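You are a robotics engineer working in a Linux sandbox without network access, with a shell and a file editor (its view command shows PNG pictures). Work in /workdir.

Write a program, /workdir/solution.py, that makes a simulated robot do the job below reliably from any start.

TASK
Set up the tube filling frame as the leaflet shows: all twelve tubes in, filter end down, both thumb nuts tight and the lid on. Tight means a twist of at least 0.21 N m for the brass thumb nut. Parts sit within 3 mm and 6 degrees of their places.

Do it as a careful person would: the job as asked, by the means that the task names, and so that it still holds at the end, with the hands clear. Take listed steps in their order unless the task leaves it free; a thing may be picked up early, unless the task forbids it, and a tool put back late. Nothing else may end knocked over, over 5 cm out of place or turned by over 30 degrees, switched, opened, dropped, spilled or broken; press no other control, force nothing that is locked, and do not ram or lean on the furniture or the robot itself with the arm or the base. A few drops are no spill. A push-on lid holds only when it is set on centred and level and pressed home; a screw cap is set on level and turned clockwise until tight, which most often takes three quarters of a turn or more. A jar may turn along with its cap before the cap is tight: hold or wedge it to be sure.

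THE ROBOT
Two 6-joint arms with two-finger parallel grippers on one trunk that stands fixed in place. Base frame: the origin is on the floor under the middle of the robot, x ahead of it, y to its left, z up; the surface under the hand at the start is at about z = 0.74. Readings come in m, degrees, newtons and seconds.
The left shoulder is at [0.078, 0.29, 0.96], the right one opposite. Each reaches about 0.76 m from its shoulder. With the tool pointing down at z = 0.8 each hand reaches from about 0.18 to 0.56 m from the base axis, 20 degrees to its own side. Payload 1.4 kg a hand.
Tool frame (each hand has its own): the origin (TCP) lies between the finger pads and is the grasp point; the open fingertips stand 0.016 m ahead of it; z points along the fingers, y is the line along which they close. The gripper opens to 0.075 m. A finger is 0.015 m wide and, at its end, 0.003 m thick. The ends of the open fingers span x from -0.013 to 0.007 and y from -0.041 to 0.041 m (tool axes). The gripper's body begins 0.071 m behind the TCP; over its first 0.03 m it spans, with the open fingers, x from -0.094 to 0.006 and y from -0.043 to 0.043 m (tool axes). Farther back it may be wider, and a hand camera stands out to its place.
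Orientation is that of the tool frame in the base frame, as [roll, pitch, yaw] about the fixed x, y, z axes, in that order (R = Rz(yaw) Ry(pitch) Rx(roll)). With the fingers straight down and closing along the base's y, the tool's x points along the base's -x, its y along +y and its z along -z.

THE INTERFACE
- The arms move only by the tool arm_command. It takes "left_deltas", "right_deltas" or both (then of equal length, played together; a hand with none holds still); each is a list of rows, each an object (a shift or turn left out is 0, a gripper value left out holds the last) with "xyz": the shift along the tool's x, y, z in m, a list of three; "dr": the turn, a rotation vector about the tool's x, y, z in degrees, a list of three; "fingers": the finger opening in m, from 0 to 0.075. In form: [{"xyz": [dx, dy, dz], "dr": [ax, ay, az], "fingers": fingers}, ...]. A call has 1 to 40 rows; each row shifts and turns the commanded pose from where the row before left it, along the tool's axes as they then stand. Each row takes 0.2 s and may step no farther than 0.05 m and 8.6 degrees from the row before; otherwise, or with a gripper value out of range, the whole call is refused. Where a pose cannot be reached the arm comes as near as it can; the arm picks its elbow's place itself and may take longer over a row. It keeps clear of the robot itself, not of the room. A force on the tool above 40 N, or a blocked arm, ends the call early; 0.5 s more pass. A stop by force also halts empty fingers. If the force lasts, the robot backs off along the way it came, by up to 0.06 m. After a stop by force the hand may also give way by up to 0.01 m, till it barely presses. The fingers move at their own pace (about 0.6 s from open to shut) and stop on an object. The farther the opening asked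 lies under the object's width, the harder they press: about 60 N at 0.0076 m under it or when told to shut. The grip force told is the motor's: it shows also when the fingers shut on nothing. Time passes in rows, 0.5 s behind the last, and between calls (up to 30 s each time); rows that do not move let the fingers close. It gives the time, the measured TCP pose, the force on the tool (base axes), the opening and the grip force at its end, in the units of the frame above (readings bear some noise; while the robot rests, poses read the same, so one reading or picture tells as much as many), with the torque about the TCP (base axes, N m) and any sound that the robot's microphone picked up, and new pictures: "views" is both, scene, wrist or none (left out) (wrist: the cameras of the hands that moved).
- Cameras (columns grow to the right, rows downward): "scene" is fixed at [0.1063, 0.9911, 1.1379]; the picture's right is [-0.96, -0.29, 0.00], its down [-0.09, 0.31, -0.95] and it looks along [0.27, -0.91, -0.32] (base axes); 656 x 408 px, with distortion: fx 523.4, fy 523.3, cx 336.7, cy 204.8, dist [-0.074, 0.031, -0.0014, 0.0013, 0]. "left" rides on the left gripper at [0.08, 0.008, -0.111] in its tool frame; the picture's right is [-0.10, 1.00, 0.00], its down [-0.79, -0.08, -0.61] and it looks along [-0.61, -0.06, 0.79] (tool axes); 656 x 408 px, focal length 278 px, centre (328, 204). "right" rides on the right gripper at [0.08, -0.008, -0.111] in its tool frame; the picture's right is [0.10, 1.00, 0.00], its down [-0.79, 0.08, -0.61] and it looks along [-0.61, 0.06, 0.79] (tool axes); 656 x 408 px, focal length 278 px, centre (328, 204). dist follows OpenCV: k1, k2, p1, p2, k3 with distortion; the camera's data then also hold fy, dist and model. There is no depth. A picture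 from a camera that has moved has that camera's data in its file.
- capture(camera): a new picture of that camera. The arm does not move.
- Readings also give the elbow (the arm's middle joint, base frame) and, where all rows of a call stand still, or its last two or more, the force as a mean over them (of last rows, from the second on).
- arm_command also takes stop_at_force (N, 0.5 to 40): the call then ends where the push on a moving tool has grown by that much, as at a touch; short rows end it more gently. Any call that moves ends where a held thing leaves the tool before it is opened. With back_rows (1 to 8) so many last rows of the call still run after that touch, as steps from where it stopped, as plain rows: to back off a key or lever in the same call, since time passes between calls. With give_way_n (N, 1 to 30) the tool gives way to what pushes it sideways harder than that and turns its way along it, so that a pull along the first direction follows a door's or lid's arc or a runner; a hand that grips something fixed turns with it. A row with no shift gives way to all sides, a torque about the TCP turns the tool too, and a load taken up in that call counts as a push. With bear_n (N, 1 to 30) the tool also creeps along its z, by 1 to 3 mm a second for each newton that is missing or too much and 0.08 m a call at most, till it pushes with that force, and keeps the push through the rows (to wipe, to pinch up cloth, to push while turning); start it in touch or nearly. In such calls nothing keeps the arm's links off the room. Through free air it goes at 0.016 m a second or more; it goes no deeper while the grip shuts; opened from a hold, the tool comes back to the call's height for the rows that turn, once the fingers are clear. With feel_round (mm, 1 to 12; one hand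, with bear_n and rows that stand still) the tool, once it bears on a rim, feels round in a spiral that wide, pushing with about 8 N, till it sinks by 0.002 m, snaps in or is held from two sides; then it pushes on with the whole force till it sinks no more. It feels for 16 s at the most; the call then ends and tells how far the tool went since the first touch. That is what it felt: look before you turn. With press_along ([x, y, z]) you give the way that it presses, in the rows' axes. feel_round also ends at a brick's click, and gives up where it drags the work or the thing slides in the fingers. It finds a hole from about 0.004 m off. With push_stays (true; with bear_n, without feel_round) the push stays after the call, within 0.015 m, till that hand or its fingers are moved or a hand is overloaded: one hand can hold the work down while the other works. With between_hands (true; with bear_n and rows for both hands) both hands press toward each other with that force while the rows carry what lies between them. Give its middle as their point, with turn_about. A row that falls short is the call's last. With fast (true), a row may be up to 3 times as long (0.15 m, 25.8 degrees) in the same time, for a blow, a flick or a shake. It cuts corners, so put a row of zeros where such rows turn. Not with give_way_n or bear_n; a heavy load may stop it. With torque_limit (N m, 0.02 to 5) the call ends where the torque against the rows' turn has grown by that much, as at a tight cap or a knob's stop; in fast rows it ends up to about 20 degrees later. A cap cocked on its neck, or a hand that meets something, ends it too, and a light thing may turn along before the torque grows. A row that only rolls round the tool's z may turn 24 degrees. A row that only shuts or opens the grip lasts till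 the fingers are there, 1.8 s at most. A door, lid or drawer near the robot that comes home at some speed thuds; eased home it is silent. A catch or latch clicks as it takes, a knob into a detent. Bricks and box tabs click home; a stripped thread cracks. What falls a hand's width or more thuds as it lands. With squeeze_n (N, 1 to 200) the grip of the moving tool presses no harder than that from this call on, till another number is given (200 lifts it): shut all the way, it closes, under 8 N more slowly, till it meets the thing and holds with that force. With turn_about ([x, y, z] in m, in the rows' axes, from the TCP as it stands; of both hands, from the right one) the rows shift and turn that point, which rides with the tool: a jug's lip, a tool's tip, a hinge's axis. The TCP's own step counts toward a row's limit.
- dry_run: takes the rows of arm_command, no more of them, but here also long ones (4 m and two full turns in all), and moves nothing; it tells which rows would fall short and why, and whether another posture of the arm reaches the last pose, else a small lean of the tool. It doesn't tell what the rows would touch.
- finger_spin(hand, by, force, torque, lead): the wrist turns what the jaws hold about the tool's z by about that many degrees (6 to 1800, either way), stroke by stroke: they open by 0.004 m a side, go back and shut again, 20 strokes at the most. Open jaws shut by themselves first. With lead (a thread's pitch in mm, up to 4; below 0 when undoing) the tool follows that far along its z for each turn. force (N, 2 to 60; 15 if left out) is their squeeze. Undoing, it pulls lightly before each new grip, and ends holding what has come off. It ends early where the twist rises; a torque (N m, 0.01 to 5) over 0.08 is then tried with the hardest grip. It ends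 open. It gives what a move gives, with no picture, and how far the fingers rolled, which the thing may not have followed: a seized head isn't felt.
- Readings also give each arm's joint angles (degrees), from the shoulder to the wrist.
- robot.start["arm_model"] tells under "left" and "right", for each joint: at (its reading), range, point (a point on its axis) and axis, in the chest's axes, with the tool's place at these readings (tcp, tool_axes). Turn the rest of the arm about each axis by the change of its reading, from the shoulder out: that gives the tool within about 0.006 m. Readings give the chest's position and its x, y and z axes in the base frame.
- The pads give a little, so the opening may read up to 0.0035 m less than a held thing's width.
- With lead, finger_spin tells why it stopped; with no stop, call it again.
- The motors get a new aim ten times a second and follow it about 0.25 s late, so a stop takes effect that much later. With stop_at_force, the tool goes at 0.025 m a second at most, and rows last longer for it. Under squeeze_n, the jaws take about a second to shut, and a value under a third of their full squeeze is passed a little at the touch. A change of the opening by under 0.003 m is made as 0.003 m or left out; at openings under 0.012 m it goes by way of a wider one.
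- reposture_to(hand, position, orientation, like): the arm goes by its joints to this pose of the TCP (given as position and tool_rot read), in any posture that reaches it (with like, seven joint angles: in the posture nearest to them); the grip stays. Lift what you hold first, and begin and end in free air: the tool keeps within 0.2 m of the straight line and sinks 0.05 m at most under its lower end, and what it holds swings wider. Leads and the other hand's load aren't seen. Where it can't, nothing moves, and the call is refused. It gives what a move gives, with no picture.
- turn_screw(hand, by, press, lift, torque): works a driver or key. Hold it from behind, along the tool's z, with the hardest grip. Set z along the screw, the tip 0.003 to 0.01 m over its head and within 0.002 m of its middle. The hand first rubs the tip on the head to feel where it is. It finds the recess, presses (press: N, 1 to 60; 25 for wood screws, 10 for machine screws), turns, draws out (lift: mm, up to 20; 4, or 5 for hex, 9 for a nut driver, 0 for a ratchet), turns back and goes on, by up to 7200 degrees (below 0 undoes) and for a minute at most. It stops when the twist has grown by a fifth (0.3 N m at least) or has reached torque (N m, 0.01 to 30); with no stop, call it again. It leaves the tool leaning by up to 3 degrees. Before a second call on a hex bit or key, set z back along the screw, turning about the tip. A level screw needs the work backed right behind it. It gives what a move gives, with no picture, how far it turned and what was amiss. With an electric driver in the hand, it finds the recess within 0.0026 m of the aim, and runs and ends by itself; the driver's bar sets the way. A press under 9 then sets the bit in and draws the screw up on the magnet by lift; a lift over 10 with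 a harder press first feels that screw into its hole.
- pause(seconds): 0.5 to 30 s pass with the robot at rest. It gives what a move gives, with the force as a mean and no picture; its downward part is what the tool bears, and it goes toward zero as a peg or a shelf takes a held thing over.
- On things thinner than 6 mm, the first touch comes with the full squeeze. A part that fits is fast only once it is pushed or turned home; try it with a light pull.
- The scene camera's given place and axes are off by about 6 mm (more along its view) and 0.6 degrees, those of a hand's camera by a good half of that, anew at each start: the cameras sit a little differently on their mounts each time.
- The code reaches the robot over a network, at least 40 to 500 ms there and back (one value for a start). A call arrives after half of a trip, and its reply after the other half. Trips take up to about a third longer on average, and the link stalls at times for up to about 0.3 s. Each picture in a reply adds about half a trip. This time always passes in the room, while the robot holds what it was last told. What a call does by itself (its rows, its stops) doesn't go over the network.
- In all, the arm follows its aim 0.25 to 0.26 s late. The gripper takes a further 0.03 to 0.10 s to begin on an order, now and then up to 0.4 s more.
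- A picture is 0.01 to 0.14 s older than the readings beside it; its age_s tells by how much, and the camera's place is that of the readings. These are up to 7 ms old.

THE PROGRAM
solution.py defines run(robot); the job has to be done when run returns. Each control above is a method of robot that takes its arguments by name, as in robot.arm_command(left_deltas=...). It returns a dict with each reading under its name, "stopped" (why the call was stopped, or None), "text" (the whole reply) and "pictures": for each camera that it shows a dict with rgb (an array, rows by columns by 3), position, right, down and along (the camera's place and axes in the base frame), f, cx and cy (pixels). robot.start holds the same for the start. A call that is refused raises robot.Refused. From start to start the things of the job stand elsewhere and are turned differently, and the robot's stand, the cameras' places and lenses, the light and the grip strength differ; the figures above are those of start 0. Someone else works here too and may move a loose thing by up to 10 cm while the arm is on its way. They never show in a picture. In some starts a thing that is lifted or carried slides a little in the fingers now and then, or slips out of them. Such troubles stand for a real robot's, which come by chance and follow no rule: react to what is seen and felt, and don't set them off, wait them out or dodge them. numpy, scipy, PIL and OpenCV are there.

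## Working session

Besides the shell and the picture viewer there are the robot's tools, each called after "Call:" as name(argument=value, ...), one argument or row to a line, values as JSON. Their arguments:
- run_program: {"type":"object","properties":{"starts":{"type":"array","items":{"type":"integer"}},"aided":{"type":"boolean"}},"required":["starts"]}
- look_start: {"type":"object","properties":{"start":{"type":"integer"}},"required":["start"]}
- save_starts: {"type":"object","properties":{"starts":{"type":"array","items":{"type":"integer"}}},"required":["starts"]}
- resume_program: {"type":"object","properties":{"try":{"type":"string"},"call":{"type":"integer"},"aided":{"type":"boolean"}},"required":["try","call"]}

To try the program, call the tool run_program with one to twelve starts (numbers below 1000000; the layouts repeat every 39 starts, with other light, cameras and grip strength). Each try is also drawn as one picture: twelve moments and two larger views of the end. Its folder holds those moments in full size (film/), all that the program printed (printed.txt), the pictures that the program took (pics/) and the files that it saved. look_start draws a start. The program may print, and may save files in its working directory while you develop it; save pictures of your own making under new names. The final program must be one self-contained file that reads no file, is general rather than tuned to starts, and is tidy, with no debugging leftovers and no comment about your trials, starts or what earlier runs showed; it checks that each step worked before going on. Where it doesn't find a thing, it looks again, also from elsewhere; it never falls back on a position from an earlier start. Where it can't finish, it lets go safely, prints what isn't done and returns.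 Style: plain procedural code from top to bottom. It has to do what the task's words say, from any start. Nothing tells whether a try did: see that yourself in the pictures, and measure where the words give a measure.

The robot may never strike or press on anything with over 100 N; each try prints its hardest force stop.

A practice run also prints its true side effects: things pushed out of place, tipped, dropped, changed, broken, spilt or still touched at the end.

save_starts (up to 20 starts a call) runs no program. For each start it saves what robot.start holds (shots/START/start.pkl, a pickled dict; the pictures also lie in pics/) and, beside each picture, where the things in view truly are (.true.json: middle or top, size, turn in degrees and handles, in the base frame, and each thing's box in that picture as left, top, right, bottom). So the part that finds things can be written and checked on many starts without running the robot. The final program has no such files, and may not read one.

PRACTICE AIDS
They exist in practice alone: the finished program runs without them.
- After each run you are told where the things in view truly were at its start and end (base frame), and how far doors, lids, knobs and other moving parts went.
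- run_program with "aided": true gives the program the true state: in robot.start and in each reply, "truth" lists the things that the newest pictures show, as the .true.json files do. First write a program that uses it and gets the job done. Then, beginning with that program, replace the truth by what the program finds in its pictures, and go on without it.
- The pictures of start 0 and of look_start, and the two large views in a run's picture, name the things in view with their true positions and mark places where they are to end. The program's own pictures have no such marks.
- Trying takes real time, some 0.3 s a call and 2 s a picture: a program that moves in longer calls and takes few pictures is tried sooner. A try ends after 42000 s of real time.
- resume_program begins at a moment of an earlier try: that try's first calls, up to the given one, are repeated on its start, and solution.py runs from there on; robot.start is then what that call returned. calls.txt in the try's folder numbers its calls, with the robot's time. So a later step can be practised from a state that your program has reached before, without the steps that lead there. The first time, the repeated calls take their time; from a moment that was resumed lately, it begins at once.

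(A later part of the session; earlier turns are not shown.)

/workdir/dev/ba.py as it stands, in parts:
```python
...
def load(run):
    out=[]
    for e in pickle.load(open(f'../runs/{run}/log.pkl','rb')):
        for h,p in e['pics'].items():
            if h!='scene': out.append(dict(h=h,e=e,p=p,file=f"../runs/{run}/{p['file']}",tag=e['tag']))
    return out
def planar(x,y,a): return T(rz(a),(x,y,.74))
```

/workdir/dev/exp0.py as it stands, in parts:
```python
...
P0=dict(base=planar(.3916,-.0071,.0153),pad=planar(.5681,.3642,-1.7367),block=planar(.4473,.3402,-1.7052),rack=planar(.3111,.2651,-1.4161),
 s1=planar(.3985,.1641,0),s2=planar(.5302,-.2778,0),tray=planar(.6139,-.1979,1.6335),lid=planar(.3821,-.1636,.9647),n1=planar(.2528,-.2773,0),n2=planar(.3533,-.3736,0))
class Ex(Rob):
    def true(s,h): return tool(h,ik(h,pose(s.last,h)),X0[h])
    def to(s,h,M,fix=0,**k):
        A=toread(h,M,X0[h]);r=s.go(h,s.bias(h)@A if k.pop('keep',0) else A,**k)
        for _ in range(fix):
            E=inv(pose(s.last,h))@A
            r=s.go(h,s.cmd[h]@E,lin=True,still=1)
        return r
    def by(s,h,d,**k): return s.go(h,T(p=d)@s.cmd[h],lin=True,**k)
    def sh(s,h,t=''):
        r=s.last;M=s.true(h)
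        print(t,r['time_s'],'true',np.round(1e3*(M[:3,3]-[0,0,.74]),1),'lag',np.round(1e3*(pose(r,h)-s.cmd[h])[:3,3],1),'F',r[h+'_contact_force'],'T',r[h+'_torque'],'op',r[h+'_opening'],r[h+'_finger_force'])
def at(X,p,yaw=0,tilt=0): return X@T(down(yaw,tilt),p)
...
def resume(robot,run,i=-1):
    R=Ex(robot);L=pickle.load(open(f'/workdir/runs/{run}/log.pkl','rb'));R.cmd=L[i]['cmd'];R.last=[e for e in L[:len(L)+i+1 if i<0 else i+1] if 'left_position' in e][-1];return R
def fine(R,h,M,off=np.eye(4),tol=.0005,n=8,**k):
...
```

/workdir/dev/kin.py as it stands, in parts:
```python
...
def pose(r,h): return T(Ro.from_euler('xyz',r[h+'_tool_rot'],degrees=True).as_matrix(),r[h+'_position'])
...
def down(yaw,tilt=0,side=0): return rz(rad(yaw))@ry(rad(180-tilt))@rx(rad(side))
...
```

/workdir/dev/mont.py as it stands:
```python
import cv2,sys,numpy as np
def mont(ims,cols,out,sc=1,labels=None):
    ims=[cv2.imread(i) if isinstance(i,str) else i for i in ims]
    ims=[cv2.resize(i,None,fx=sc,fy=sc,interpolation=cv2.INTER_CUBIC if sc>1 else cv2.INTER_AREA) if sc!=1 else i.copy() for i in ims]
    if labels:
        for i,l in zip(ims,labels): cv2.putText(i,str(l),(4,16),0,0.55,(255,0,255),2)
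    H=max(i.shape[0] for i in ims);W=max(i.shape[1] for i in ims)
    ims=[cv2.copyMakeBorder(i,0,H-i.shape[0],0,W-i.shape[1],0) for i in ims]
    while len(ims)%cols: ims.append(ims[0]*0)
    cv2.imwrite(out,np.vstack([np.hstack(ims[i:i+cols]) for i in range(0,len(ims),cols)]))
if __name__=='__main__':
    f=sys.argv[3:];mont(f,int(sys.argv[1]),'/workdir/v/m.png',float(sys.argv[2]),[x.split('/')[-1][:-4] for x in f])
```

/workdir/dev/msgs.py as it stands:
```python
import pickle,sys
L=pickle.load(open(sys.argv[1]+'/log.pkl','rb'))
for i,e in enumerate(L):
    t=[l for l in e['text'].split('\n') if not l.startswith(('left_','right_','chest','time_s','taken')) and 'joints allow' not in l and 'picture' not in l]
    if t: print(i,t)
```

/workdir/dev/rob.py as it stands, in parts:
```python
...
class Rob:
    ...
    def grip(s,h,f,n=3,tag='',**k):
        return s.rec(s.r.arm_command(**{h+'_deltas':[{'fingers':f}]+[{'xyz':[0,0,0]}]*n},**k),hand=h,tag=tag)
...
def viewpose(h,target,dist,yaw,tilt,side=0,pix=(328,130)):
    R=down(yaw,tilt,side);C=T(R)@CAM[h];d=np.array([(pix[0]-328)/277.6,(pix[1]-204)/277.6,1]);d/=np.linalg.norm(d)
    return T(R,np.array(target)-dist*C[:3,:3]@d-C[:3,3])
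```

View /workdir/v/m.png

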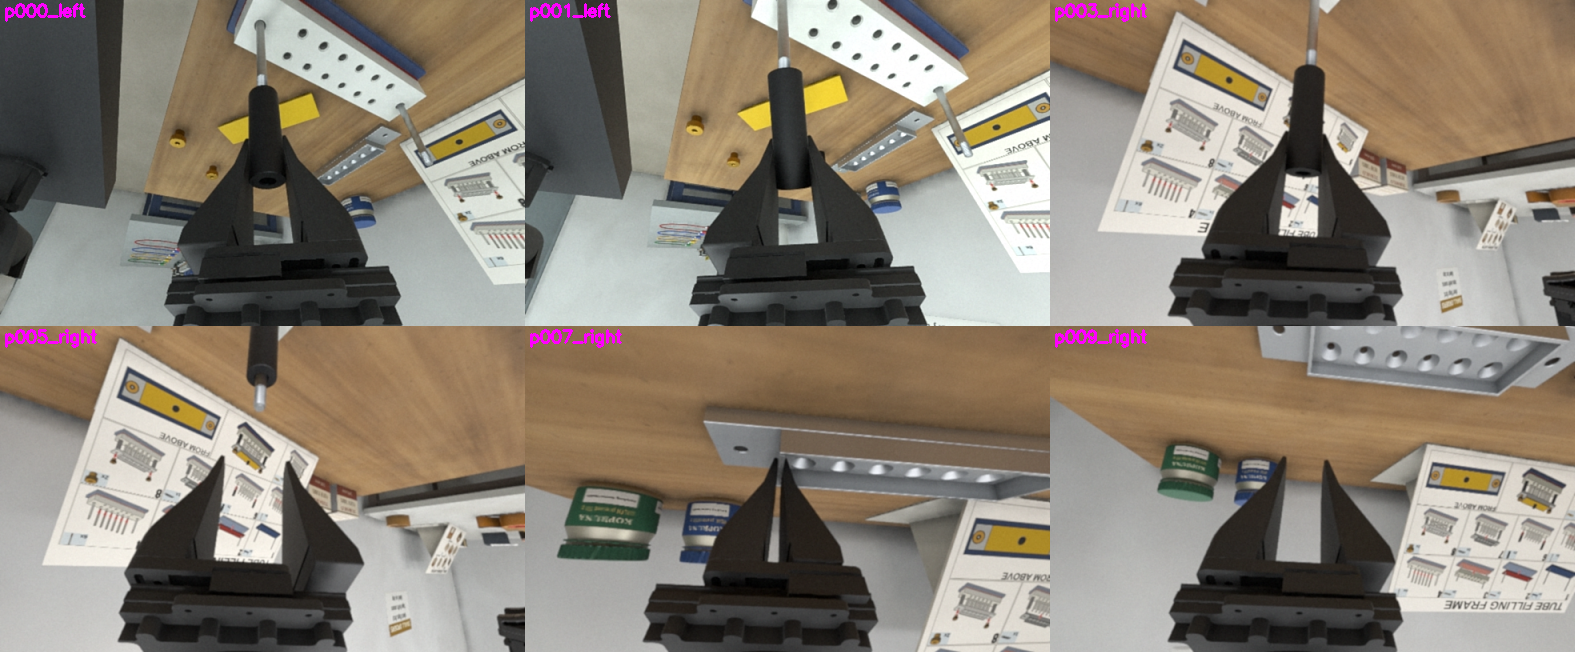

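```bash
cd /workdir
cat >> dev/exp0.py <<'E'
def peck(R,h,D,G,depth=.008,step=.0012):
    for o in [(0,0)]+[(np.cos(a),np.sin(a)) for a in np.arange(6)*np.pi/3]+[(2*np.cos(a),2*np.sin(a)) for a in np.arange(12)*np.pi/6]:
        M=T(p=(o[0]*step,o[1]*step,0))@D@G
        fine(R,h,M,inv(G));C=R.cmd[h].copy()
        R.by(h,(0,0,-depth),v=.0015);R.sh(h,f'peck{np.round(o,1)}')
        if R.last[h+'_contact_force'][2]<4: return True
        R.go(h,C,lin=True)
E
cat > solution.py <<'E'
import sys;sys.path.insert(0,'/workdir/dev')
from exp0 import *
def run(robot):
    R=resume(robot,'016_start0',7);B=P0['base']
    for h in SIDE: R.cmd[h]=pose(R.last,h)
    R.go('right',T(down(0),(.33,-.3,.98)))
    for h,s,x,y0,y1,t in(('left','s1',-.112,-20,-55,20),('right','s2',.112,0,35,32)):
        S=P0[s]@T(rz(rad(y0)));G=T(down(0,t),(0,0,.055))
        R.to(h,T(p=(0,0,.12))@S@G,fingers=.045);R.to(h,S@G,lin=True,fix=1);R.grip(h,0,squeeze_n=25)
        G=inv(S)@R.true(h);R.by(h,(0,0,.17))
        D=T(rz(rad(y1)),tp(B,np.array([x,0,.154])))
        R.to(h,T(p=(0,0,.02))@D@G);R.to(h,D@G,lin=True);peck(R,h,D,G)
        R.by(h,(0,0,-.09),v=.008);R.sh(h,'in');R.grip(h,.04);R.by(h,(0,0,.09))
        R.go(h,T(down(0),(.35,.3*SIDE[h],.98)))
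    h='right';Y=P0['tray'];A=at(Y,(-.0865,0,.027),-90,35)
    R.to(h,T(p=(-.02,0,.1))@A,fingers=.025);R.to(h,T(p=(0,0,.025))@A,lin=True,fix=1);R.to(h,A,lin=True,fix=1);R.grip(h,0,squeeze_n=200)
    G=inv(Y)@R.true(h)
    R.by(h,(-.1,0,0.001),v=.006);Y=R.true(h)@inv(G);R.grip(h,.025);R.by(h,(0,0,.1),views='wrist')
    Y=planar(Y[0,3],Y[1,3],np.arctan2(Y[1,0],Y[0,0]));print(Y)
    R.to(h,at(Y,(0,0,.1),0),fingers=.075);R.to(h,at(Y,(0,0,.019),0),lin=True,fix=1);R.grip(h,0,squeeze_n=40,views='wrist');R.sh(h,'tray');G=inv(Y)@R.true(h)
    R.by(h,(0,0,.03),v=.01);R.sh(h,'lift');R.by(h,(0,0,-.01),v=.01);R.sh(h,'lower');R.by(h,(-.03,0,.14))
    D=B@T(p=(0,0,.155));R.to(h,T(p=(0,0,.005))@D@G);peck(R,h,D,G,.009)
    R.by(h,(0,0,-.019),v=.004);R.sh(h,'in');R.grip(h,.072);R.by(h,(-.01,0,.04),views='wrist')
E
```

```text
(no output)
```

Call:
resume_program(
  try="016_start0",
  call=55,
)

```text
start 0: the program ran to its end; ended at 171 s after 58 calls; force stops 0; side effects: none; picture: runs/020_start0/film.png
truly, at the start (base frame, m): filling frame base middle [0.391, -0.006, 0.816], turned -179.0 degrees; red rubber pad middle [0.568, 0.364, 0.744], turned -100.0 degrees; white tube block middle [0.447, 0.34, 0.755], turned -98.0 degrees; cork-tipped tube middle [0.317, 0.347, 0.796], turned -81.0 degrees; cork-tipped tube middle [0.322, 0.315, 0.796], turned -81.0 degrees; cork-tipped tube middle [0.326, 0.284, 0.796], turned -81.0 degrees; cork-tipped tube middle [0.331, 0.252, 0.796], turned -81.0 degrees; cork-tipped tube middle [0.336, 0.221, 0.796], turned -81.0 degrees; cork-tipped tube middle [0.341, 0.189, 0.796], turned -81.0 degrees; cork-tipped tube middle [0.281, 0.342, 0.796], turned -81.0 degrees; cork-tipped tube middle [0.286, 0.31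, 0.796], turned -81.0 degrees; cork-tipped tube middle [0.291, 0.278, 0.796], turned -81.0 degrees; cork-tipped tube middle [0.296, 0.247, 0.796], turned -81.0 degrees; cork-tipped tube middle [0.301, 0.215, 0.796], turned -81.0 degrees; cork-tipped tube middle [0.306, 0.183, 0.796], turned -81.0 degrees; black sleeve middle [0.399, 0.164, 0.775], turned 71.0 degrees
truly, at the end (base frame, m): filling frame base middle [0.391, -0.006, 0.816], turned -179.0 degrees; red rubber pad middle [0.391, -0.006, 0.76], turned -179.0 degrees; white tube block middle [0.391, -0.007, 0.779], turned -179.0 degrees; cork-tipped tube middle [0.317, 0.347, 0.796], turned -81.0 degrees; cork-tipped tube middle [0.322, 0.315, 0.796], turned -81.0 degrees; cork-tipped tube middle [0.326, 0.284, 0.796], turned -81.0 degrees; cork-tipped tube middle [0.331, 0.252, 0.796], turned -81.0 degrees; cork-tipped tube middle [0.336, 0.221, 0.796], turned -81.0 degrees; cork-tipped tube middle [0.341, 0.189, 0.796], turned -81.0 degrees; cork-tipped tube middle [0.281, 0.342, 0.796], turned -81.0 degrees; cork-tipped tube middle [0.286, 0.31, 0.796], turned -81.0 degrees; cork-tipped tube middle [0.291, 0.278, 0.796], turned -81.0 degrees; cork-tipped tube middle [0.296, 0.247, 0.796], turned -81.0 degrees; cork-tipped tube middle [0.301, 0.215, 0.796], turned -81.0 degrees; cork-tipped tube middle [0.306, 0.183, 0.796], turned -81.0 degrees; black sleeve middle [0.279, -0.008, 0.829], turned 35.0 degrees
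fine 2 [ 0.4 -0.3  0.8] [ 0.1 -0.5 -0.4]
peck[0 0] 90.5 true [280.1  -9.1 199.9] lag [-3.8  3.8  1.5] F [0.2, 0.6, 1.6] T [0.03, 0.01, 0.07] op 0.0211 20.0
in 93.7 true [280.   -8.3 110.7] lag [-4.6  3.5  2.1] F [0.1, -0.5, 1.8] T [0.07, 0.01, 0.01] op 0.0211 20.6
fine 2 [ 0.1 -0.2 -0.7] [-0.2 -0.  -0.1]
peck[0 0] 116.0 true [504.3  -4.7 202.6] lag [-5.7 -1.2  4.7] F [0.9, -0.6, 1.7] T [-0.03, 0.09, 0.01] op 0.0212 20.9
in 119.2 true [503.7  -5.1 113.2] lag [-6.2 -0.6  5.2] F [-0.6, 0.5, 2.1] T [-0.06, 0.08, -0.04] op 0.0212 21.2
[[-0.0562 -0.9984  0.      0.517 ]
 [ 0.9984 -0.0562  0.     -0.198 ]
 [ 0.      0.      1.      0.74  ]
 [ 0.      0.      0.      1.    ]]
tray 148.7 true [ 517.2 -196.    18.3] lag [-4.8  3.4  2.7] F [-6.9, -2.9, 0.8] T [0.21, -0.14, -0.04] op 0.056 36.8
lift 150.3 true [ 516.7 -195.7   40.5] lag [-5.4  3.5 -5. ] F [-0.6, -0.1, -5.7] T [-0.04, -0.03, -0.03] op 0.056 36.9
lower 151.5 true [ 517.  -195.8   36.5] lag [-5.   3.5  0.9] F [-1.3, -1.2, -1.4] T [-0.01, 0.01, -0.01] op 0.056 36.6
fine 7 [-0.7 -0.4 -0. ] [-0.3 -0.2  0.3]
peck[0 0] 166.5 true [392.6  -7.8 160.7] lag [-2.8  0.9 -1.2] F [9.6, 5.6, -2.5] T [0.02, 0.07, 0.03] op 0.056 36.3
in 168.3 true [393.4  -7.8 144.6] lag [-2.   1.1  1.6] F [4.5, 3.6, -2.1] T [0.01, -0.11, 0.05] op 0.056 36.9
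```

```bash
cd /workdir && python3 dev/msgs.py runs/020_start0; tail -1 runs/020_start0/calls.txt; cat > solution.py <<'E'
import sys;sys.path.insert(0,'/workdir/dev')
from exp0 import *
def extra(r): return [l for l in r['text'].split('\n') if not l.startswith(('left_','right_','chest','time_s','taken')) and 'picture' not in l]
def run(robot):
    R=resume(robot,'020_start0');B=P0['base'];h='right'
    R.cmd[h]=pose(R.last,h)
    R.go('left',viewpose('left',(0.28,0,0.89),0.26,-100,52,pix=(328,100)),fingers=0)
    S=P0['n2'];G=T(down(0,0),(0,0,.028))
    R.to(h,T(p=(0,0,.17))@S@G,fingers=.05);R.to(h,S@G,lin=True,fix=1);R.grip(h,0,squeeze_n=25,views='wrist');R.sh(h,'nut')
    G=inv(S)@R.true(h);R.by(h,(0,0,.17))
    D=T(rz(rad(50)),tp(B,np.array([-.112,0,.154])))
    R.to(h,T(p=(0,0,.02))@D@G);R.rec(robot.capture(camera='left'));R.to(h,D@G,lin=True);fine(R,h,D@G,inv(G));R.by(h,(0,0,0),views='wrist')
    for i in range(4): R.by(h,(0,0,-.003),v=.001);R.sh(h,'down')
    R.rec(robot.capture(camera='left'))
    for i in range(3):
        r=R.rec(robot.finger_spin(hand=h,by=360,force=15,torque=.25,lead=1.25));R.sh(h,'spin');print(extra(r));R.rec(robot.capture(camera='left'))
E
```

```text
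113 171.2 s arm_command
```

Call:
resume_program(
  try="020_start0",
  call=113,
)

```text
start 0: the program ran to its end; ended at 393 s after 24 calls; force stops 0; side effects: none; picture: runs/021_start0/film.png
truly, at the start (base frame, m): filling frame base middle [0.391, -0.006, 0.816], turned -179.0 degrees; red rubber pad middle [0.568, 0.364, 0.744], turned -100.0 degrees; white tube block middle [0.447, 0.34, 0.755], turned -98.0 degrees; cork-tipped tube middle [0.317, 0.347, 0.796], turned -81.0 degrees; cork-tipped tube middle [0.322, 0.315, 0.796], turned -81.0 degrees; cork-tipped tube middle [0.326, 0.284, 0.796], turned -81.0 degrees; cork-tipped tube middle [0.331, 0.252, 0.796], turned -81.0 degrees; cork-tipped tube middle [0.336, 0.221, 0.796], turned -81.0 degrees; cork-tipped tube middle [0.341, 0.189, 0.796], turned -81.0 degrees; cork-tipped tube middle [0.281, 0.342, 0.796], turned -81.0 degrees; cork-tipped tube middle [0.286, 0.31, 0.796], turned -81.0 degrees; cork-tipped tube middle [0.291, 0.278, 0.796], turned -81.0 degrees; cork-tipped tube middle [0.296, 0.247, 0.796], turned -81.0 degrees; cork-tipped tube middle [0.301, 0.215, 0.796], turned -81.0 degrees; cork-tipped tube middle [0.306, 0.183, 0.796], turned -81.0 degrees; black sleeve middle [0.399, 0.164, 0.775], turned 71.0 degrees
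truly, at the end (base frame, m): filling frame base middle [0.391, -0.006, 0.816], turned -179.0 degrees; red rubber pad middle [0.391, -0.006, 0.76], turned -179.0 degrees; white tube block middle [0.391, -0.007, 0.779], turned -179.0 degrees; cork-tipped tube middle [0.317, 0.347, 0.796], turned -81.0 degrees; cork-tipped tube middle [0.322, 0.315, 0.796], turned -81.0 degrees; cork-tipped tube middle [0.326, 0.284, 0.796], turned -81.0 degrees; cork-tipped tube middle [0.331, 0.252, 0.796], turned -81.0 degrees; cork-tipped tube middle [0.336, 0.221, 0.796], turned -81.0 degrees; cork-tipped tube middle [0.341, 0.189, 0.796], turned -81.0 degrees; cork-tipped tube middle [0.281, 0.342, 0.796], turned -81.0 degrees; cork-tipped tube middle [0.286, 0.31, 0.796], turned -81.0 degrees; cork-tipped tube middle [0.291, 0.278, 0.796], turned -81.0 degrees; cork-tipped tube middle [0.296, 0.247, 0.796], turned -81.0 degrees; cork-tipped tube middle [0.301, 0.215, 0.796], turned -81.0 degrees; cork-tipped tube middle [0.306, 0.183, 0.796], turned -81.0 degrees; black sleeve middle [0.279, -0.008, 0.829], turned 35.0 degrees
nut 184.3 true [ 354.  -372.3   26.5] lag [0.1 3.8 0.6] F [-2.2, 1.2, 0.6] T [-0.01, -0.01, -0.01] op 0.0274 23.7
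fine 3 [-0.1 -0.5  0.6] [-0.3  0.   0.1]
down 195.9 true [278.5  -6.7 178.7] lag [3.7 3.7 6.3] F [1.5, -2.2, 1.8] T [0.06, -0.03, -0.04] op 0.0274 23.1
down 197.5 true [279.   -6.6 176.9] lag [4.2 3.8 7.5] F [5.9, 3.3, 10.5] T [0.07, -0.03, 0.06] op 0.0274 23.1
down 199.1 true [279.9  -5.9 175.6] lag [5.  4.5 9.1] F [4.5, 2.3, 12.6] T [0.06, -0.03, -0.04] op 0.0274 23.4
down 200.7 true [279.2  -6.9 170.4] lag [4.3 3.6 7. ] F [1.3, -2.5, 2.5] T [0.03, -0.02, 0.03] op 0.0274 23.2
spin 261.3 true [277.1  -6.8 157.3] lag [ 3.5  4.6 -8.2] F [1.7, 2.1, -0.1] T [0.03, -0.03, 0.03] op 0.043 0.0
['the right forearm leant on something, up to 6 N', 'fingers rolled: 341.0', 'strokes: 8']
spin 327.3 true [278.2  -5.8 147.3] lag [  4.5   5.8 -18.2] F [0.3, 0.3, -1.5] T [0.01, -0.03, 0.01] op 0.0419 0.1
['fingers rolled: 235.0', 'strokes: 7']
spin 393.0 true [278.7 -12.  138.7] lag [  4.7   0.2 -26.3] F [2.1, 2.3, -0.7] T [0.08, -0.01, 0.0] op 0.0416 0.1
['fingers rolled: 258.0', 'strokes: 7']
```

```bash
cd /workdir/runs/021_start0 && python3 ../../dev/msgs.py .; ls *.png; python3 - <<'E'
import cv2,sys,glob
sys.path.insert(0,'/workdir/dev')
from mont import mont
f=sorted(glob.glob('p0*png'))
ims=[cv2.imread(x)[::-1,::-1][180:400,200:460] for x in f]
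mont(ims,4,'/workdir/v/m.png',1.6,f)
E
```

```text
9 ['the right forearm leant on something, up to 4 N']
11 ['the right forearm leant on something, up to 5 N']
12 ['the right forearm leant on something, up to 5 N']
13 ['the right forearm leant on something, up to 5 N']
14 ['the right forearm leant on something, up to 6 N']
15 ['the right forearm leant on something, up to 5 N']
16 ['the right forearm leant on something, up to 8 N']
18 ['the right forearm leant on something, up to 6 N', 'fingers rolled: 341.0', 'strokes: 8']
20 ['fingers rolled: 235.0', 'strokes: 7']
22 ['fingers rolled: 258.0', 'strokes: 7']
film.png
p000_right.png
p001_left.png
p002_right.png
p003_left.png
p004_left.png
p005_left.png
p006_left.png
```

View /workdir/v/m.png

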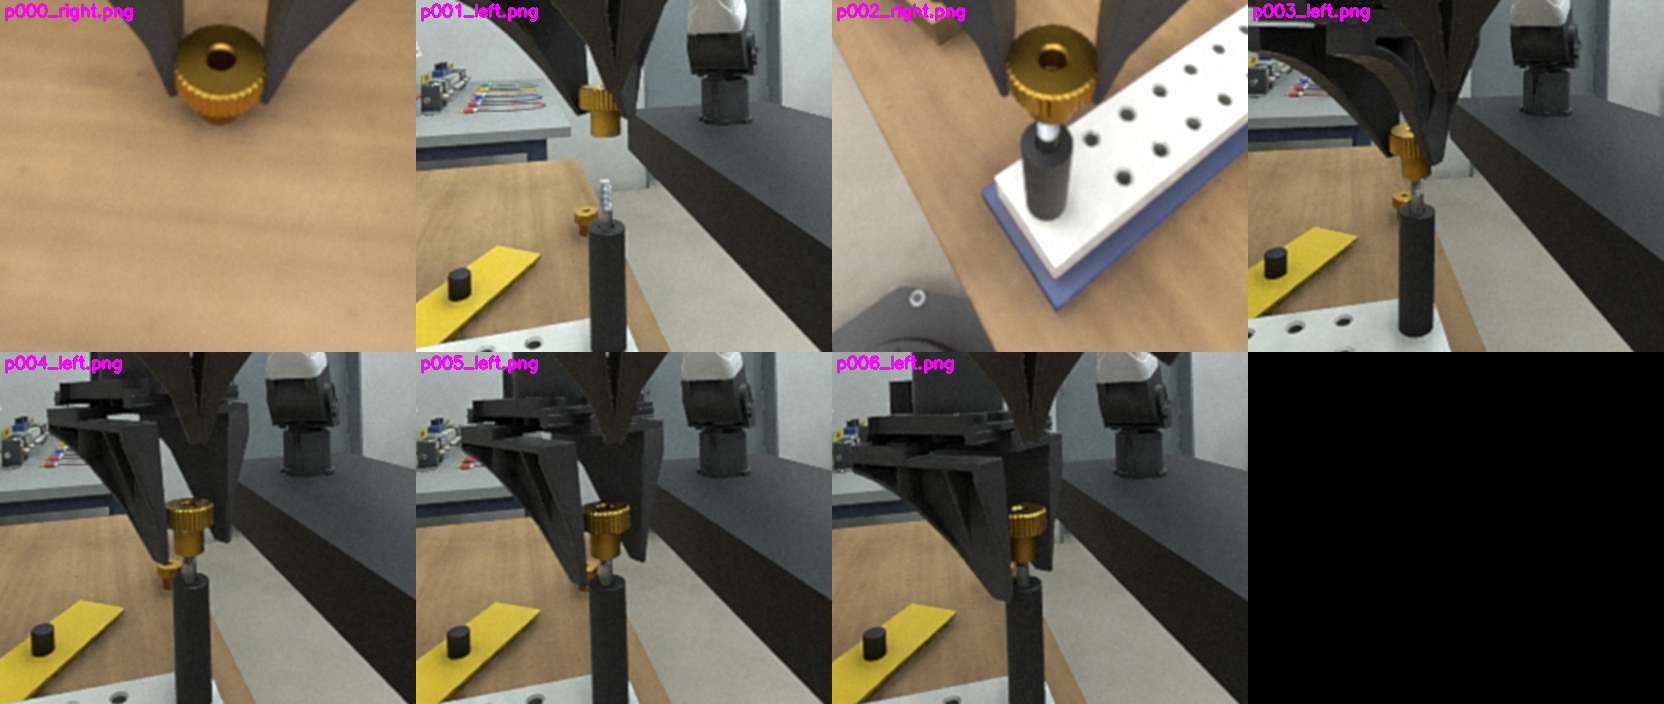

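```bash
cd /workdir/runs && ls 020_start0/film 021_start0/film | tr '\n' ' '; python3 - <<'E'
import cv2,sys,glob
sys.path.insert(0,'/workdir/dev')
from mont import mont
f=sorted(glob.glob('021_start0/film/*'))
a=[cv2.imread(x) for x in sorted(glob.glob('020_start0/p0*png'))[-1:]+f[:2]+['021_start0/p001_left.png']]
mont(a,2,'/workdir/v/m.png',1)
E
```

```text
020_start0/film: 00_69s.png 01_75s.png 02_87s.png 03_94s.png 04_99s.png 05_107s.png 06_119s.png 07_127s.png 08_138s.png 09_146s.png 10_167s.png 11_171s.png  021_start0/film: 00_69s.png 01_82s.png 02_94s.png 03_107s.png 04_119s.png 05_138s.png 06_146s.png 07_162s.png 08_181s.png 09_201s.png 10_327s.png 11_393s.png 
```

View /workdir/v/m.png

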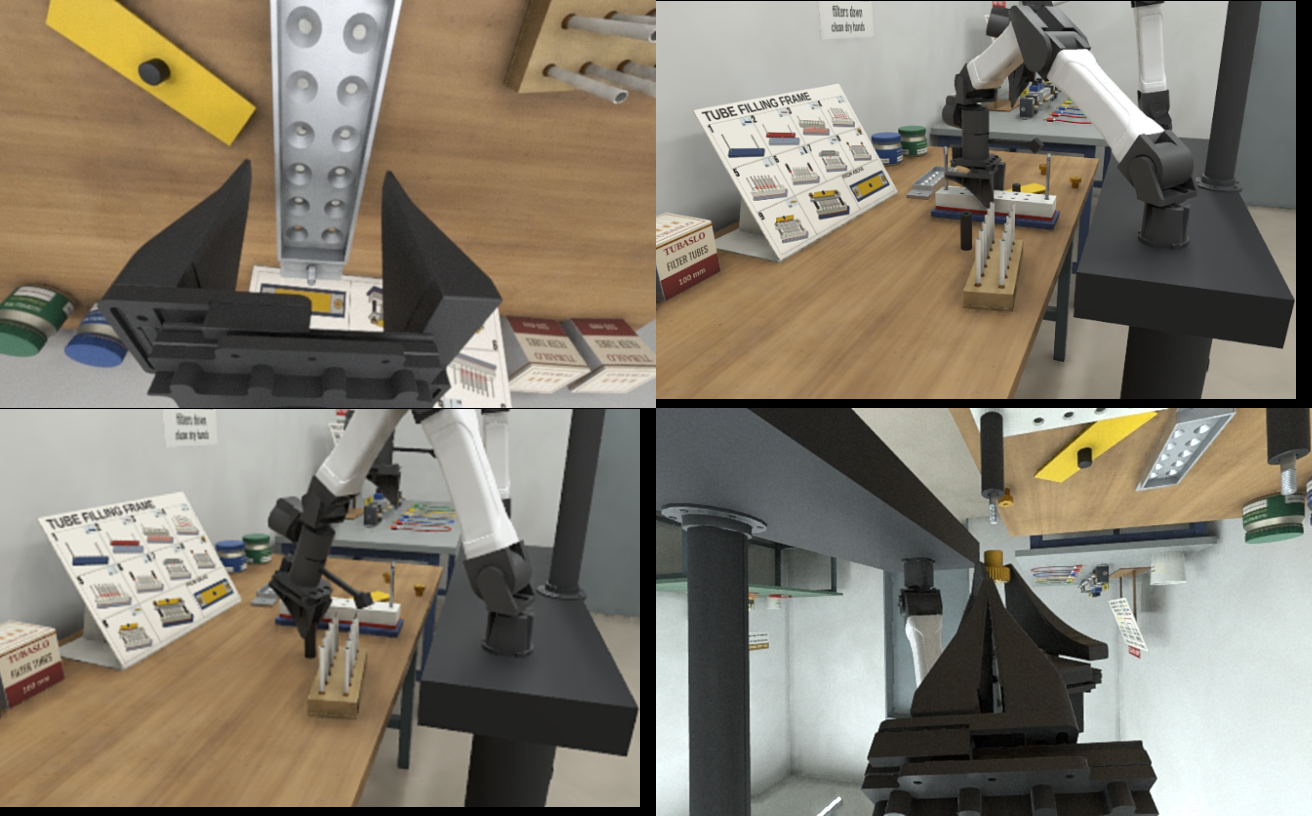

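```bash
cd /workdir/runs && python3 ../dev/mont.py 2 1 021_start0/film/06_146s.png 021_start0/film/07_162s.png 021_start0/film/08_181s.png 021_start0/film/09_201s.png; head -c 600 021_start0/printed.txt
```

```text
nut 184.3 true [ 354.  -372.3   26.5] lag [0.1 3.8 0.6] F [-2.2, 1.2, 0.6] T [-0.01, -0.01, -0.01] op 0.0274 23.7
fine 3 [-0.1 -0.5  0.6] [-0.3  0.   0.1]
down 195.9 true [278.5  -6.7 178.7] lag [3.7 3.7 6.3] F [1.5, -2.2, 1.8] T [0.06, -0.03, -0.04] op 0.0274 23.1
down 197.5 true [279.   -6.6 176.9] lag [4.2 3.8 7.5] F [5.9, 3.3, 10.5] T [0.07, -0.03, 0.06] op 0.0274 23.1
down 199.1 true [279.9  -5.9 175.6] lag [5.  4.5 9.1] F [4.5, 2.3, 12.6] T [0.06, -0.03, -0.04] op 0.0274 23.4
down 200.7 true [279.2  -6.9 170.4] lag [4.3 3.6 7. ] F [1.3, -2.5, 2.5] T [0.03, -0.02, 0.03] op 0.0274 23.2
spi
```

View /workdir/v/m.png

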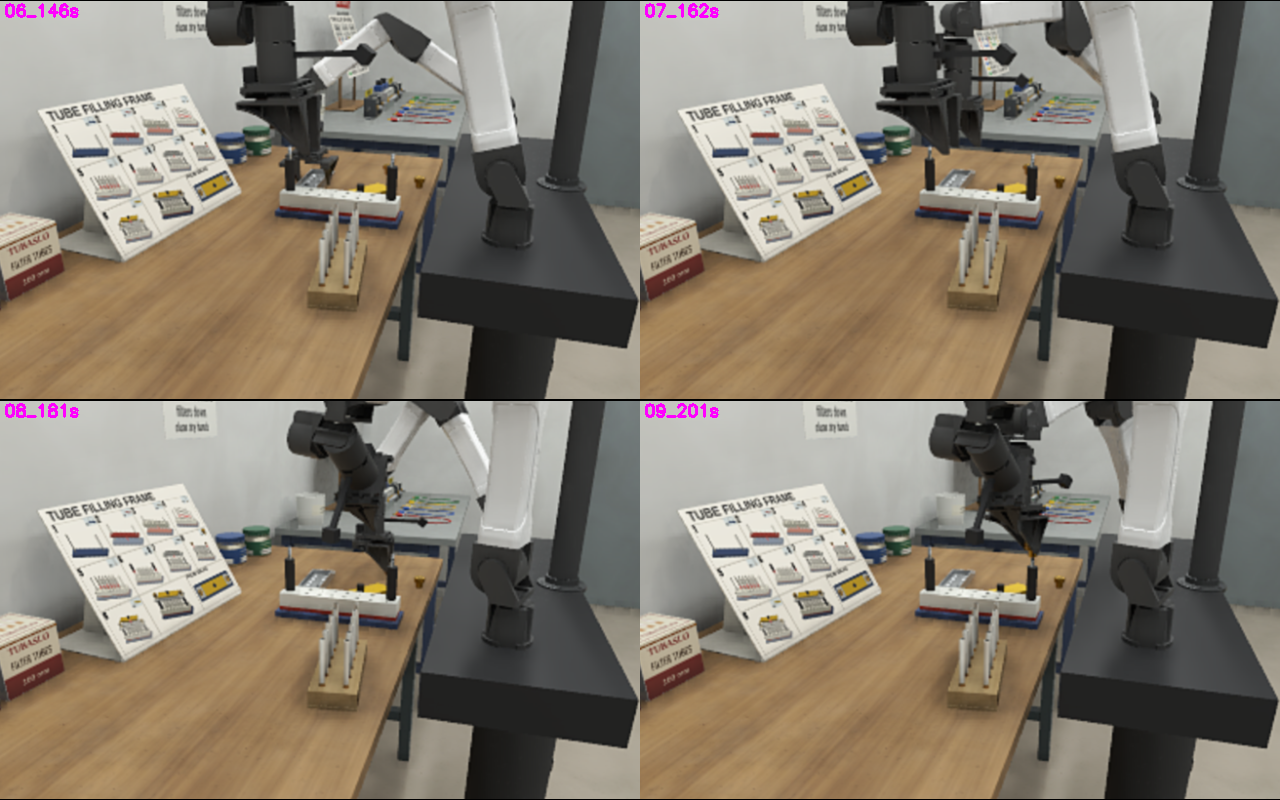

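```bash
cd /workdir/runs/021_start0 && python3 - <<'E'
import pickle
L=pickle.load(open('log.pkl','rb'))
for i,e in enumerate(L):
    if 'right_position' in e and i in(0,6,7,9,10,11,16,18,20,22): print(i,e['right_joint angles'],e['right_position'],e['right_tool_rot'],e['right_elbow'],e['left_position'],e['left_elbow'],e['left_contact_force'])
print(L[18]['text'][-500:])
E
sed -n 100,113p calls.txt | tr '\n' ';'; echo; sed -n 100,113p ../020_start0/calls.txt| tr '\n' ';'
```

```text
0 [37.2, 52.1, 0.0, 42.3, 87.6, 88.0, 38.3] [0.386, -0.0109, 0.9255] [179.6, -2.8, 178.9] [0.2421, -0.162, 1.1221] [0.2977, 0.1085, 0.9745] [0.07, 0.2969, 1.2241] [3.3, 0.5, 1.7]
6 [51.1, 31.5, 0.0, 71.8, 78.0, 88.0, 2.6] [0.2803, -0.0141, 0.9482] [178.0, -1.3, -131.4] [0.159, -0.1769, 1.1849] [0.2976, 0.1075, 0.9744] [0.0689, 0.2971, 1.224] [2.3, 0.1, 1.0]
9 [50.9, 32.0, 0.0, 76.4, 72.9, 87.9, 2.7] [0.2822, -0.0145, 0.9243] [178.0, -1.5, -131.9] [0.1608, -0.176, 1.184] [0.2944, 0.1101, 0.9723] [0.0689, 0.2971, 1.224] [0.8, 1.6, -1.0]
10 [50.9, 32.0, 0.0, 76.9, 72.4, 87.9, 2.9] [0.2819, -0.0142, 0.9222] [178.0, -1.4, -132.0] [0.1608, -0.176, 1.184] [0.2936, 0.1102, 0.9722] [0.0689, 0.2971, 1.224] [-0.2, 1.8, -1.2]
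11 [51.0, 32.1, 0.0, 76.6, 73.1, 88.0, 3.0] [0.2803, -0.0149, 0.9232] [178.1, -1.9, -132.0] [0.1609, -0.1749, 1.184] [0.293, 0.1107, 0.9722] [0.0689, 0.2971, 1.224] [-0.4, 2.3, -1.3]
16 [51.1, 32.2, 0.0, 78.6, 70.8, 88.1, 3.1] [0.2803, -0.0145, 0.9136] [178.2, -1.7, -132.0] [0.161, -0.1749, 1.183] [0.2906, 0.1127, 0.9707] [0.0689, 0.2971, 1.224] [-1.7, 1.9, -3.4]
18 [45.1, 20.3, 0.0, 99.6, 62.7, 88.2, 109.1] [0.2795, -0.0135, 0.8984] [-177.0, -0.8, 115.9] [0.1389, -0.2209, 1.2083] [0.2977, 0.1073, 0.9747] [0.0681, 0.2968, 1.2241] [1.3, 0.8, 0.0]
20 [44.9, 21.1, 0.0, 100.9, 60.0, 87.9, 107.4] [0.2805, -0.0123, 0.8884] [-177.4, -1.4, 117.4] [0.142, -0.2191, 1.2061] [0.2979, 0.1068, 0.9751] [0.0681, 0.2968, 1.2241] [-0.1, -0.6, -0.7]
22 [43.8, 23.3, 0.0, 99.8, 58.7, 87.6, 90.2] [0.2807, -0.0179, 0.8803] [-178.1, -2.4, 133.6] [0.1498, -0.2138, 1.2019] [0.2981, 0.1066, 0.9754] [0.0681, 0.2968, 1.2241] [0.3, -0.3, -0.4]
2795, -0.0135, 0.8984]
right_tool_rot: [-177.0, -0.8, 115.9]
right_contact_force: [1.7, 2.1, -0.1]
right_mean force: [2.53, 2.03, 0.16]
right_torque: [0.03, -0.03, 0.03]
right_opening: 0.043
right_finger_force: 0.0
right_joint angles: [45.1, 20.3, 0.0, 99.6, 62.7, 88.2, 109.1]
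right_elbow: [0.1389, -0.2209, 1.2083]
the right forearm leant on something, up to 6 N
chest position: [-0.0, 0.0001, 0.9599]
chest axes: [[1.0, 0.0, 0.0], [0.0, 1.0, 0.0], [0.0, 0.0, 1.0]]
fingers rolled: 341.0
strokes: 8
100 153.7 s arm_command;101 156.9 s arm_command;102 158.0 s arm_command;103 159.0 s arm_command;104 160.0 s arm_command;105 161.0 s arm_command;106 162.0 s arm_command;107 163.0 s arm_command;108 164.0 s arm_command;109 165.0 s arm_command;110 167.2 s arm_command;111 169.0 s arm_command;112 171.0 s arm_command;113 172.2 s arm_command;
100 153.1 s arm_command;101 156.3 s arm_command;102 157.3 s arm_command;103 158.3 s arm_command;104 159.3 s arm_command;105 160.3 s arm_command;106 161.3 s arm_command;107 162.3 s arm_command;108 163.3 s arm_command;109 164.3 s arm_command;110 166.5 s arm_command;111 168.3 s arm_command;112 169.9 s arm_command;113 171.2 s arm_command;
```

```bash
cd /workdir
grep -n "127\.\|12[0-6]\." runs/020_start0/calls.txt | tr '\n' ';'; cat > solution.py <<'E'
import sys;sys.path.insert(0,'/workdir/dev')
from exp0 import *
def extra(r): return [l for l in r['text'].split('\n') if not l.startswith(('left_','right_','chest','time_s','taken')) and 'picture' not in l and 'allow' not in l]
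def run(robot):
    R=Ex(robot);B=P0['base']
    h='right';Y=P0['tray'];A=at(Y,(-.0865,0,.027),-90,35)
    R.to(h,T(p=(-.02,0,.1))@A,fingers=.025);R.to(h,T(p=(0,0,.025))@A,lin=True,fix=1);R.to(h,A,lin=True,fix=1);R.grip(h,0,squeeze_n=200)
    G=inv(Y)@R.true(h)
    R.by(h,(-.1,0,0.001),v=.006);Y=R.true(h)@inv(G);R.grip(h,.025);R.by(h,(0,0,.1))
    Y=planar(Y[0,3],Y[1,3],np.arctan2(Y[1,0],Y[0,0]))
    R.to(h,at(Y,(0,0,.1),0),fingers=.075);R.to(h,at(Y,(0,0,.019),0),lin=True,fix=1);R.grip(h,0,squeeze_n=200);R.sh(h,'tray');G=inv(Y)@R.true(h)
    R.by(h,(0,0,.03),v=.01);R.by(h,(-.03,0,.13))
    D=B@T(p=(0,0,.155));R.to(h,T(p=(0,0,.005))@D@G);peck(R,h,D,G,.009)
    R.by(h,(0,0,-.019),v=.004);R.grip(h,.072);R.by(h,(-.01,0,.04))
    S=P0['n2'];G=T(down(0,0),(0,0,.028))
    R.to(h,T(p=(0,0,.17))@S@G,fingers=.05);R.to(h,S@G,lin=True,fix=1);R.grip(h,0,squeeze_n=20);R.sh(h,'nut')
    G=inv(S)@R.true(h);R.by(h,(0,0,.17))
    R.go('left',viewpose('left',(0.28,0,0.89),0.33,-110,52,pix=(400,100)),fingers=0)
    D=T(rz(rad(130)),tp(B,np.array([-.112,0,.154])))
    R.to(h,T(p=(0,0,.02))@D@G);R.to(h,D@G,lin=True);peck(R,h,D,G)
    for i in range(4): R.by(h,(0,0,-.0025),v=.001);R.sh(h,'down')
    R.grip(h,.04);R.rec(robot.capture(camera='left'))
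    M=R.true(h);M[2,3]=.74+.163;R.to(h,M,lin=True,fix=1);C=R.cmd[h].copy()
    for k in range(7):
        R.grip(h,0,squeeze_n=15);o=[]
        for j in range(3):
            r=R.go(h,R.cmd[h]@T(rz(rad(55))),lin=True,still=0);o+=[r[h+'_torque'][2],round(deg(rv(inv(pose(r,h))@R.cmd[h]))[2],1),r[h+'_contact_force'][2]]+extra(r)
        print(k,r[h+'_opening'],r[h+'_finger_force'],*o)
        R.grip(h,.04,n=1);R.rec(robot.capture(camera='left'));R.go(h,C@T(rz(rad(80))),lin=True,still=0);R.go(h,C,lin=True)
E
```

```text
82:82 120.8 s arm_command;83:83 122.2 s arm_command;84:84 125.0 s arm_command;85:85 127.4 s arm_command;
```

Call:
resume_program(
  try="020_start0",
  call=85,
)

```text
start 0: the program ran to its end; ended at 317 s after 106 calls; force stops 0; side effects: none; picture: runs/022_start0/film.png
truly, at the start (base frame, m): filling frame base middle [0.391, -0.006, 0.816], turned -179.0 degrees; red rubber pad middle [0.568, 0.364, 0.744], turned -100.0 degrees; white tube block middle [0.447, 0.34, 0.755], turned -98.0 degrees; cork-tipped tube middle [0.317, 0.347, 0.796], turned -81.0 degrees; cork-tipped tube middle [0.322, 0.315, 0.796], turned -81.0 degrees; cork-tipped tube middle [0.326, 0.284, 0.796], turned -81.0 degrees; cork-tipped tube middle [0.331, 0.252, 0.796], turned -81.0 degrees; cork-tipped tube middle [0.336, 0.221, 0.796], turned -81.0 degrees; cork-tipped tube middle [0.341, 0.189, 0.796], turned -81.0 degrees; cork-tipped tube middle [0.281, 0.342, 0.796], turned -81.0 degrees; cork-tipped tube middle [0.286, 0.31, 0.796], turned -81.0 degrees; cork-tipped tube middle [0.291, 0.278, 0.796], turned -81.0 degrees; cork-tipped tube middle [0.296, 0.247, 0.796], turned -81.0 degrees; cork-tipped tube middle [0.301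, 0.215, 0.796], turned -81.0 degrees; cork-tipped tube middle [0.306, 0.183, 0.796], turned -81.0 degrees; black sleeve middle [0.399, 0.164, 0.775], turned 71.0 degrees
truly, at the end (base frame, m): filling frame base middle [0.391, -0.006, 0.816], turned -179.0 degrees; red rubber pad middle [0.391, -0.006, 0.76], turned -179.0 degrees; white tube block middle [0.391, -0.007, 0.779], turned -179.0 degrees; cork-tipped tube middle [0.317, 0.347, 0.796], turned -81.0 degrees; cork-tipped tube middle [0.322, 0.315, 0.796], turned -81.0 degrees; cork-tipped tube middle [0.326, 0.284, 0.796], turned -81.0 degrees; cork-tipped tube middle [0.331, 0.252, 0.796], turned -81.0 degrees; cork-tipped tube middle [0.336, 0.221, 0.796], turned -81.0 degrees; cork-tipped tube middle [0.341, 0.189, 0.796], turned -81.0 degrees; cork-tipped tube middle [0.281, 0.342, 0.796], turned -81.0 degrees; cork-tipped tube middle [0.286, 0.31, 0.796], turned -81.0 degrees; cork-tipped tube middle [0.291, 0.278, 0.796], turned -81.0 degrees; cork-tipped tube middle [0.296, 0.247, 0.796], turned -81.0 degrees; cork-tipped tube middle [0.301, 0.215, 0.796], turned -81.0 degrees; cork-tipped tube middle [0.306, 0.183, 0.796], turned -81.0 degrees; black sleeve middle [0.279, -0.008, 0.829], turned 35.0 degrees
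tray 149.0 true [ 515.4 -198.3   17.2] lag [3.7 4.9 0.3] F [5.6, 2.0, 3.3] T [0.03, 0.27, -0.15] op 0.056 59.8
stopped stopped in row 5 (right hand): the held thing left the tool; the commanded pose is now the measured one
fine 3 [ 0.1  0.1 -0.5] [-0.1 -0.2  0.1]
peck[0 0] 160.7 true [389.7  -8.2 165.2] lag [ 3.6  2.5 -5.7] F [6.6, 3.9, 1.9] T [0.0, 0.03, 0.04] op 0.0 45.7
nut 174.6 true [ 353.4 -372.2   24.3] lag [  7.1   6.1 -11. ] F [2.6, -0.1, -0.3] T [0.01, 0.06, -0.01] op 0.0275 18.0
fine 7 [ 0.6 -0.4  0.1] [-0.2  0.1 -0.5]
peck[0 0] 195.7 true [279.1 -12.1 173.6] lag [ 4.9  0.9 -2.6] F [1.9, 2.3, 5.6] T [0.04, 0.04, -0.01] op 0.0275 17.6
fine 0 [0.2 0.3 1.1] [-0.1  0.5 -0.3]
peck[1. 0.] 198.7 true [278.8 -10.6 172.9] lag [ 4.6  2.4 -3.3] F [0.5, -1.1, 0.8] T [-0.04, 0.0, 0.0] op 0.0275 17.0
down 200.1 true [279.4 -10.6 170.4] lag [ 5.2  2.4 -3.4] F [0.7, 0.2, 1.0] T [-0.06, 0.01, -0.03] op 0.0275 17.6
down 201.5 true [278.9 -10.1 168.2] lag [ 4.7  2.9 -3. ] F [0.2, -1.4, 0.7] T [-0.07, 0.0, -0.04] op 0.0275 17.1
down 202.9 true [278.7  -9.1 166.3] lag [ 4.4  4.  -2.4] F [1.4, 3.5, 3.7] T [-0.05, 0.04, 0.02] op 0.0275 17.6
down 204.3 true [278.6  -8.4 165.6] lag [ 4.3  4.7 -0.7] F [-0.9, 2.0, 6.9] T [-0.03, 0.07, -0.01] op 0.0274 17.3
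0 0.0275 12.4 0.06 2.3 3.0 0.07 2.1 5.3 0.11 1.4 0.5
1 0.0274 16.2 0.05 2.4 0.9 0.06 2.2 3.9 0.07 2.3 -0.2
2 0.0274 12.0 0.06 2.0 -0.2 0.06 2.1 3.4 0.05 2.4 1.1
3 0.0275 17.7 0.08 2.1 0.1 0.05 1.9 2.5 0.06 2.1 0.1
4 0.0272 15.3 0.02 2.3 0.0 0.05 2.1 2.0 0.03 1.3 0.3
5 0.0274 12.9 0.09 1.3 0.4 0.07 1.7 5.3 0.08 1.4 0.7
6 0.0275 13.7 0.05 2.1 0.8 0.02 2.0 2.7 0.06 2.0 0.0
```

```bash
cd /workdir/runs/022_start0 && python3 ../../dev/msgs.py .; python3 - <<'E'
import cv2,sys,glob
sys.path.insert(0,'/workdir/dev')
from mont import mont
f=sorted(glob.glob('p0*png'))
ims=[cv2.imread(x)[::-1,::-1][270:360,230:285] for x in f]
mont(ims,8,'/workdir/v/m.png',4)
E
```

```text
14 ['stopped in row 5 (right hand): the held thing left the tool; the commanded pose is now the measured one']
28 ['left hand out of reach, approached as far as the arm can: row 17 (row 17: joint 4 at its end (1 is at the shoulder); short by 0.01 m and 7.0 degrees)']
```

View /workdir/v/m.png

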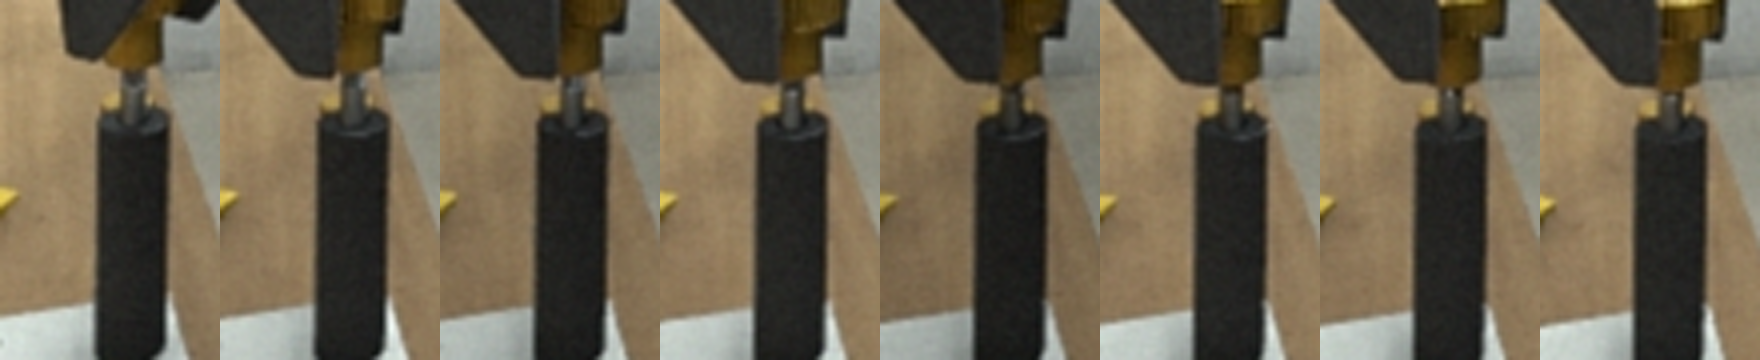

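```bash
cd /workdir
for d in runs/007_start*; do echo $d $(stat -c %y $d/p000*png | cut -c12-19) $(stat -c %y $d/p009*png| cut -c12-19); done
python3 - <<'E'
import pickle,glob,sys,cv2
sys.path.insert(0,'/workdir/dev')
from mont import mont
d=pickle.load(open('shots/0/start.pkl','rb'))
print([ (j['range']) for j in d['arm_model']['left']['joints']] if 'joints' in d['arm_model']['left'] else d['arm_model']['left'].keys())
f=[f'runs/007_start{s}/{p}' for s in(70,75,68,41) for p in('p002_left.png','p006_left.png','p007_right.png','p003_right.png')]
mont([cv2.imread(x)[:320] for x in f],4,'v/m.png',.7)
E
```

```text
runs/007_start41 19:11:52 19:11:59
runs/007_start43 19:11:53 19:12:00
runs/007_start44 19:11:38 19:11:46
runs/007_start53 19:11:53 19:12:01
runs/007_start65 19:11:37 19:11:45
runs/007_start68 19:11:38 19:11:45
runs/007_start70 19:11:37 19:11:45
runs/007_start75 19:11:54 19:12:01
dict_keys(['at', 'range', 'point', 'axis', 'slides', 'tcp', 'tool_axes'])
```

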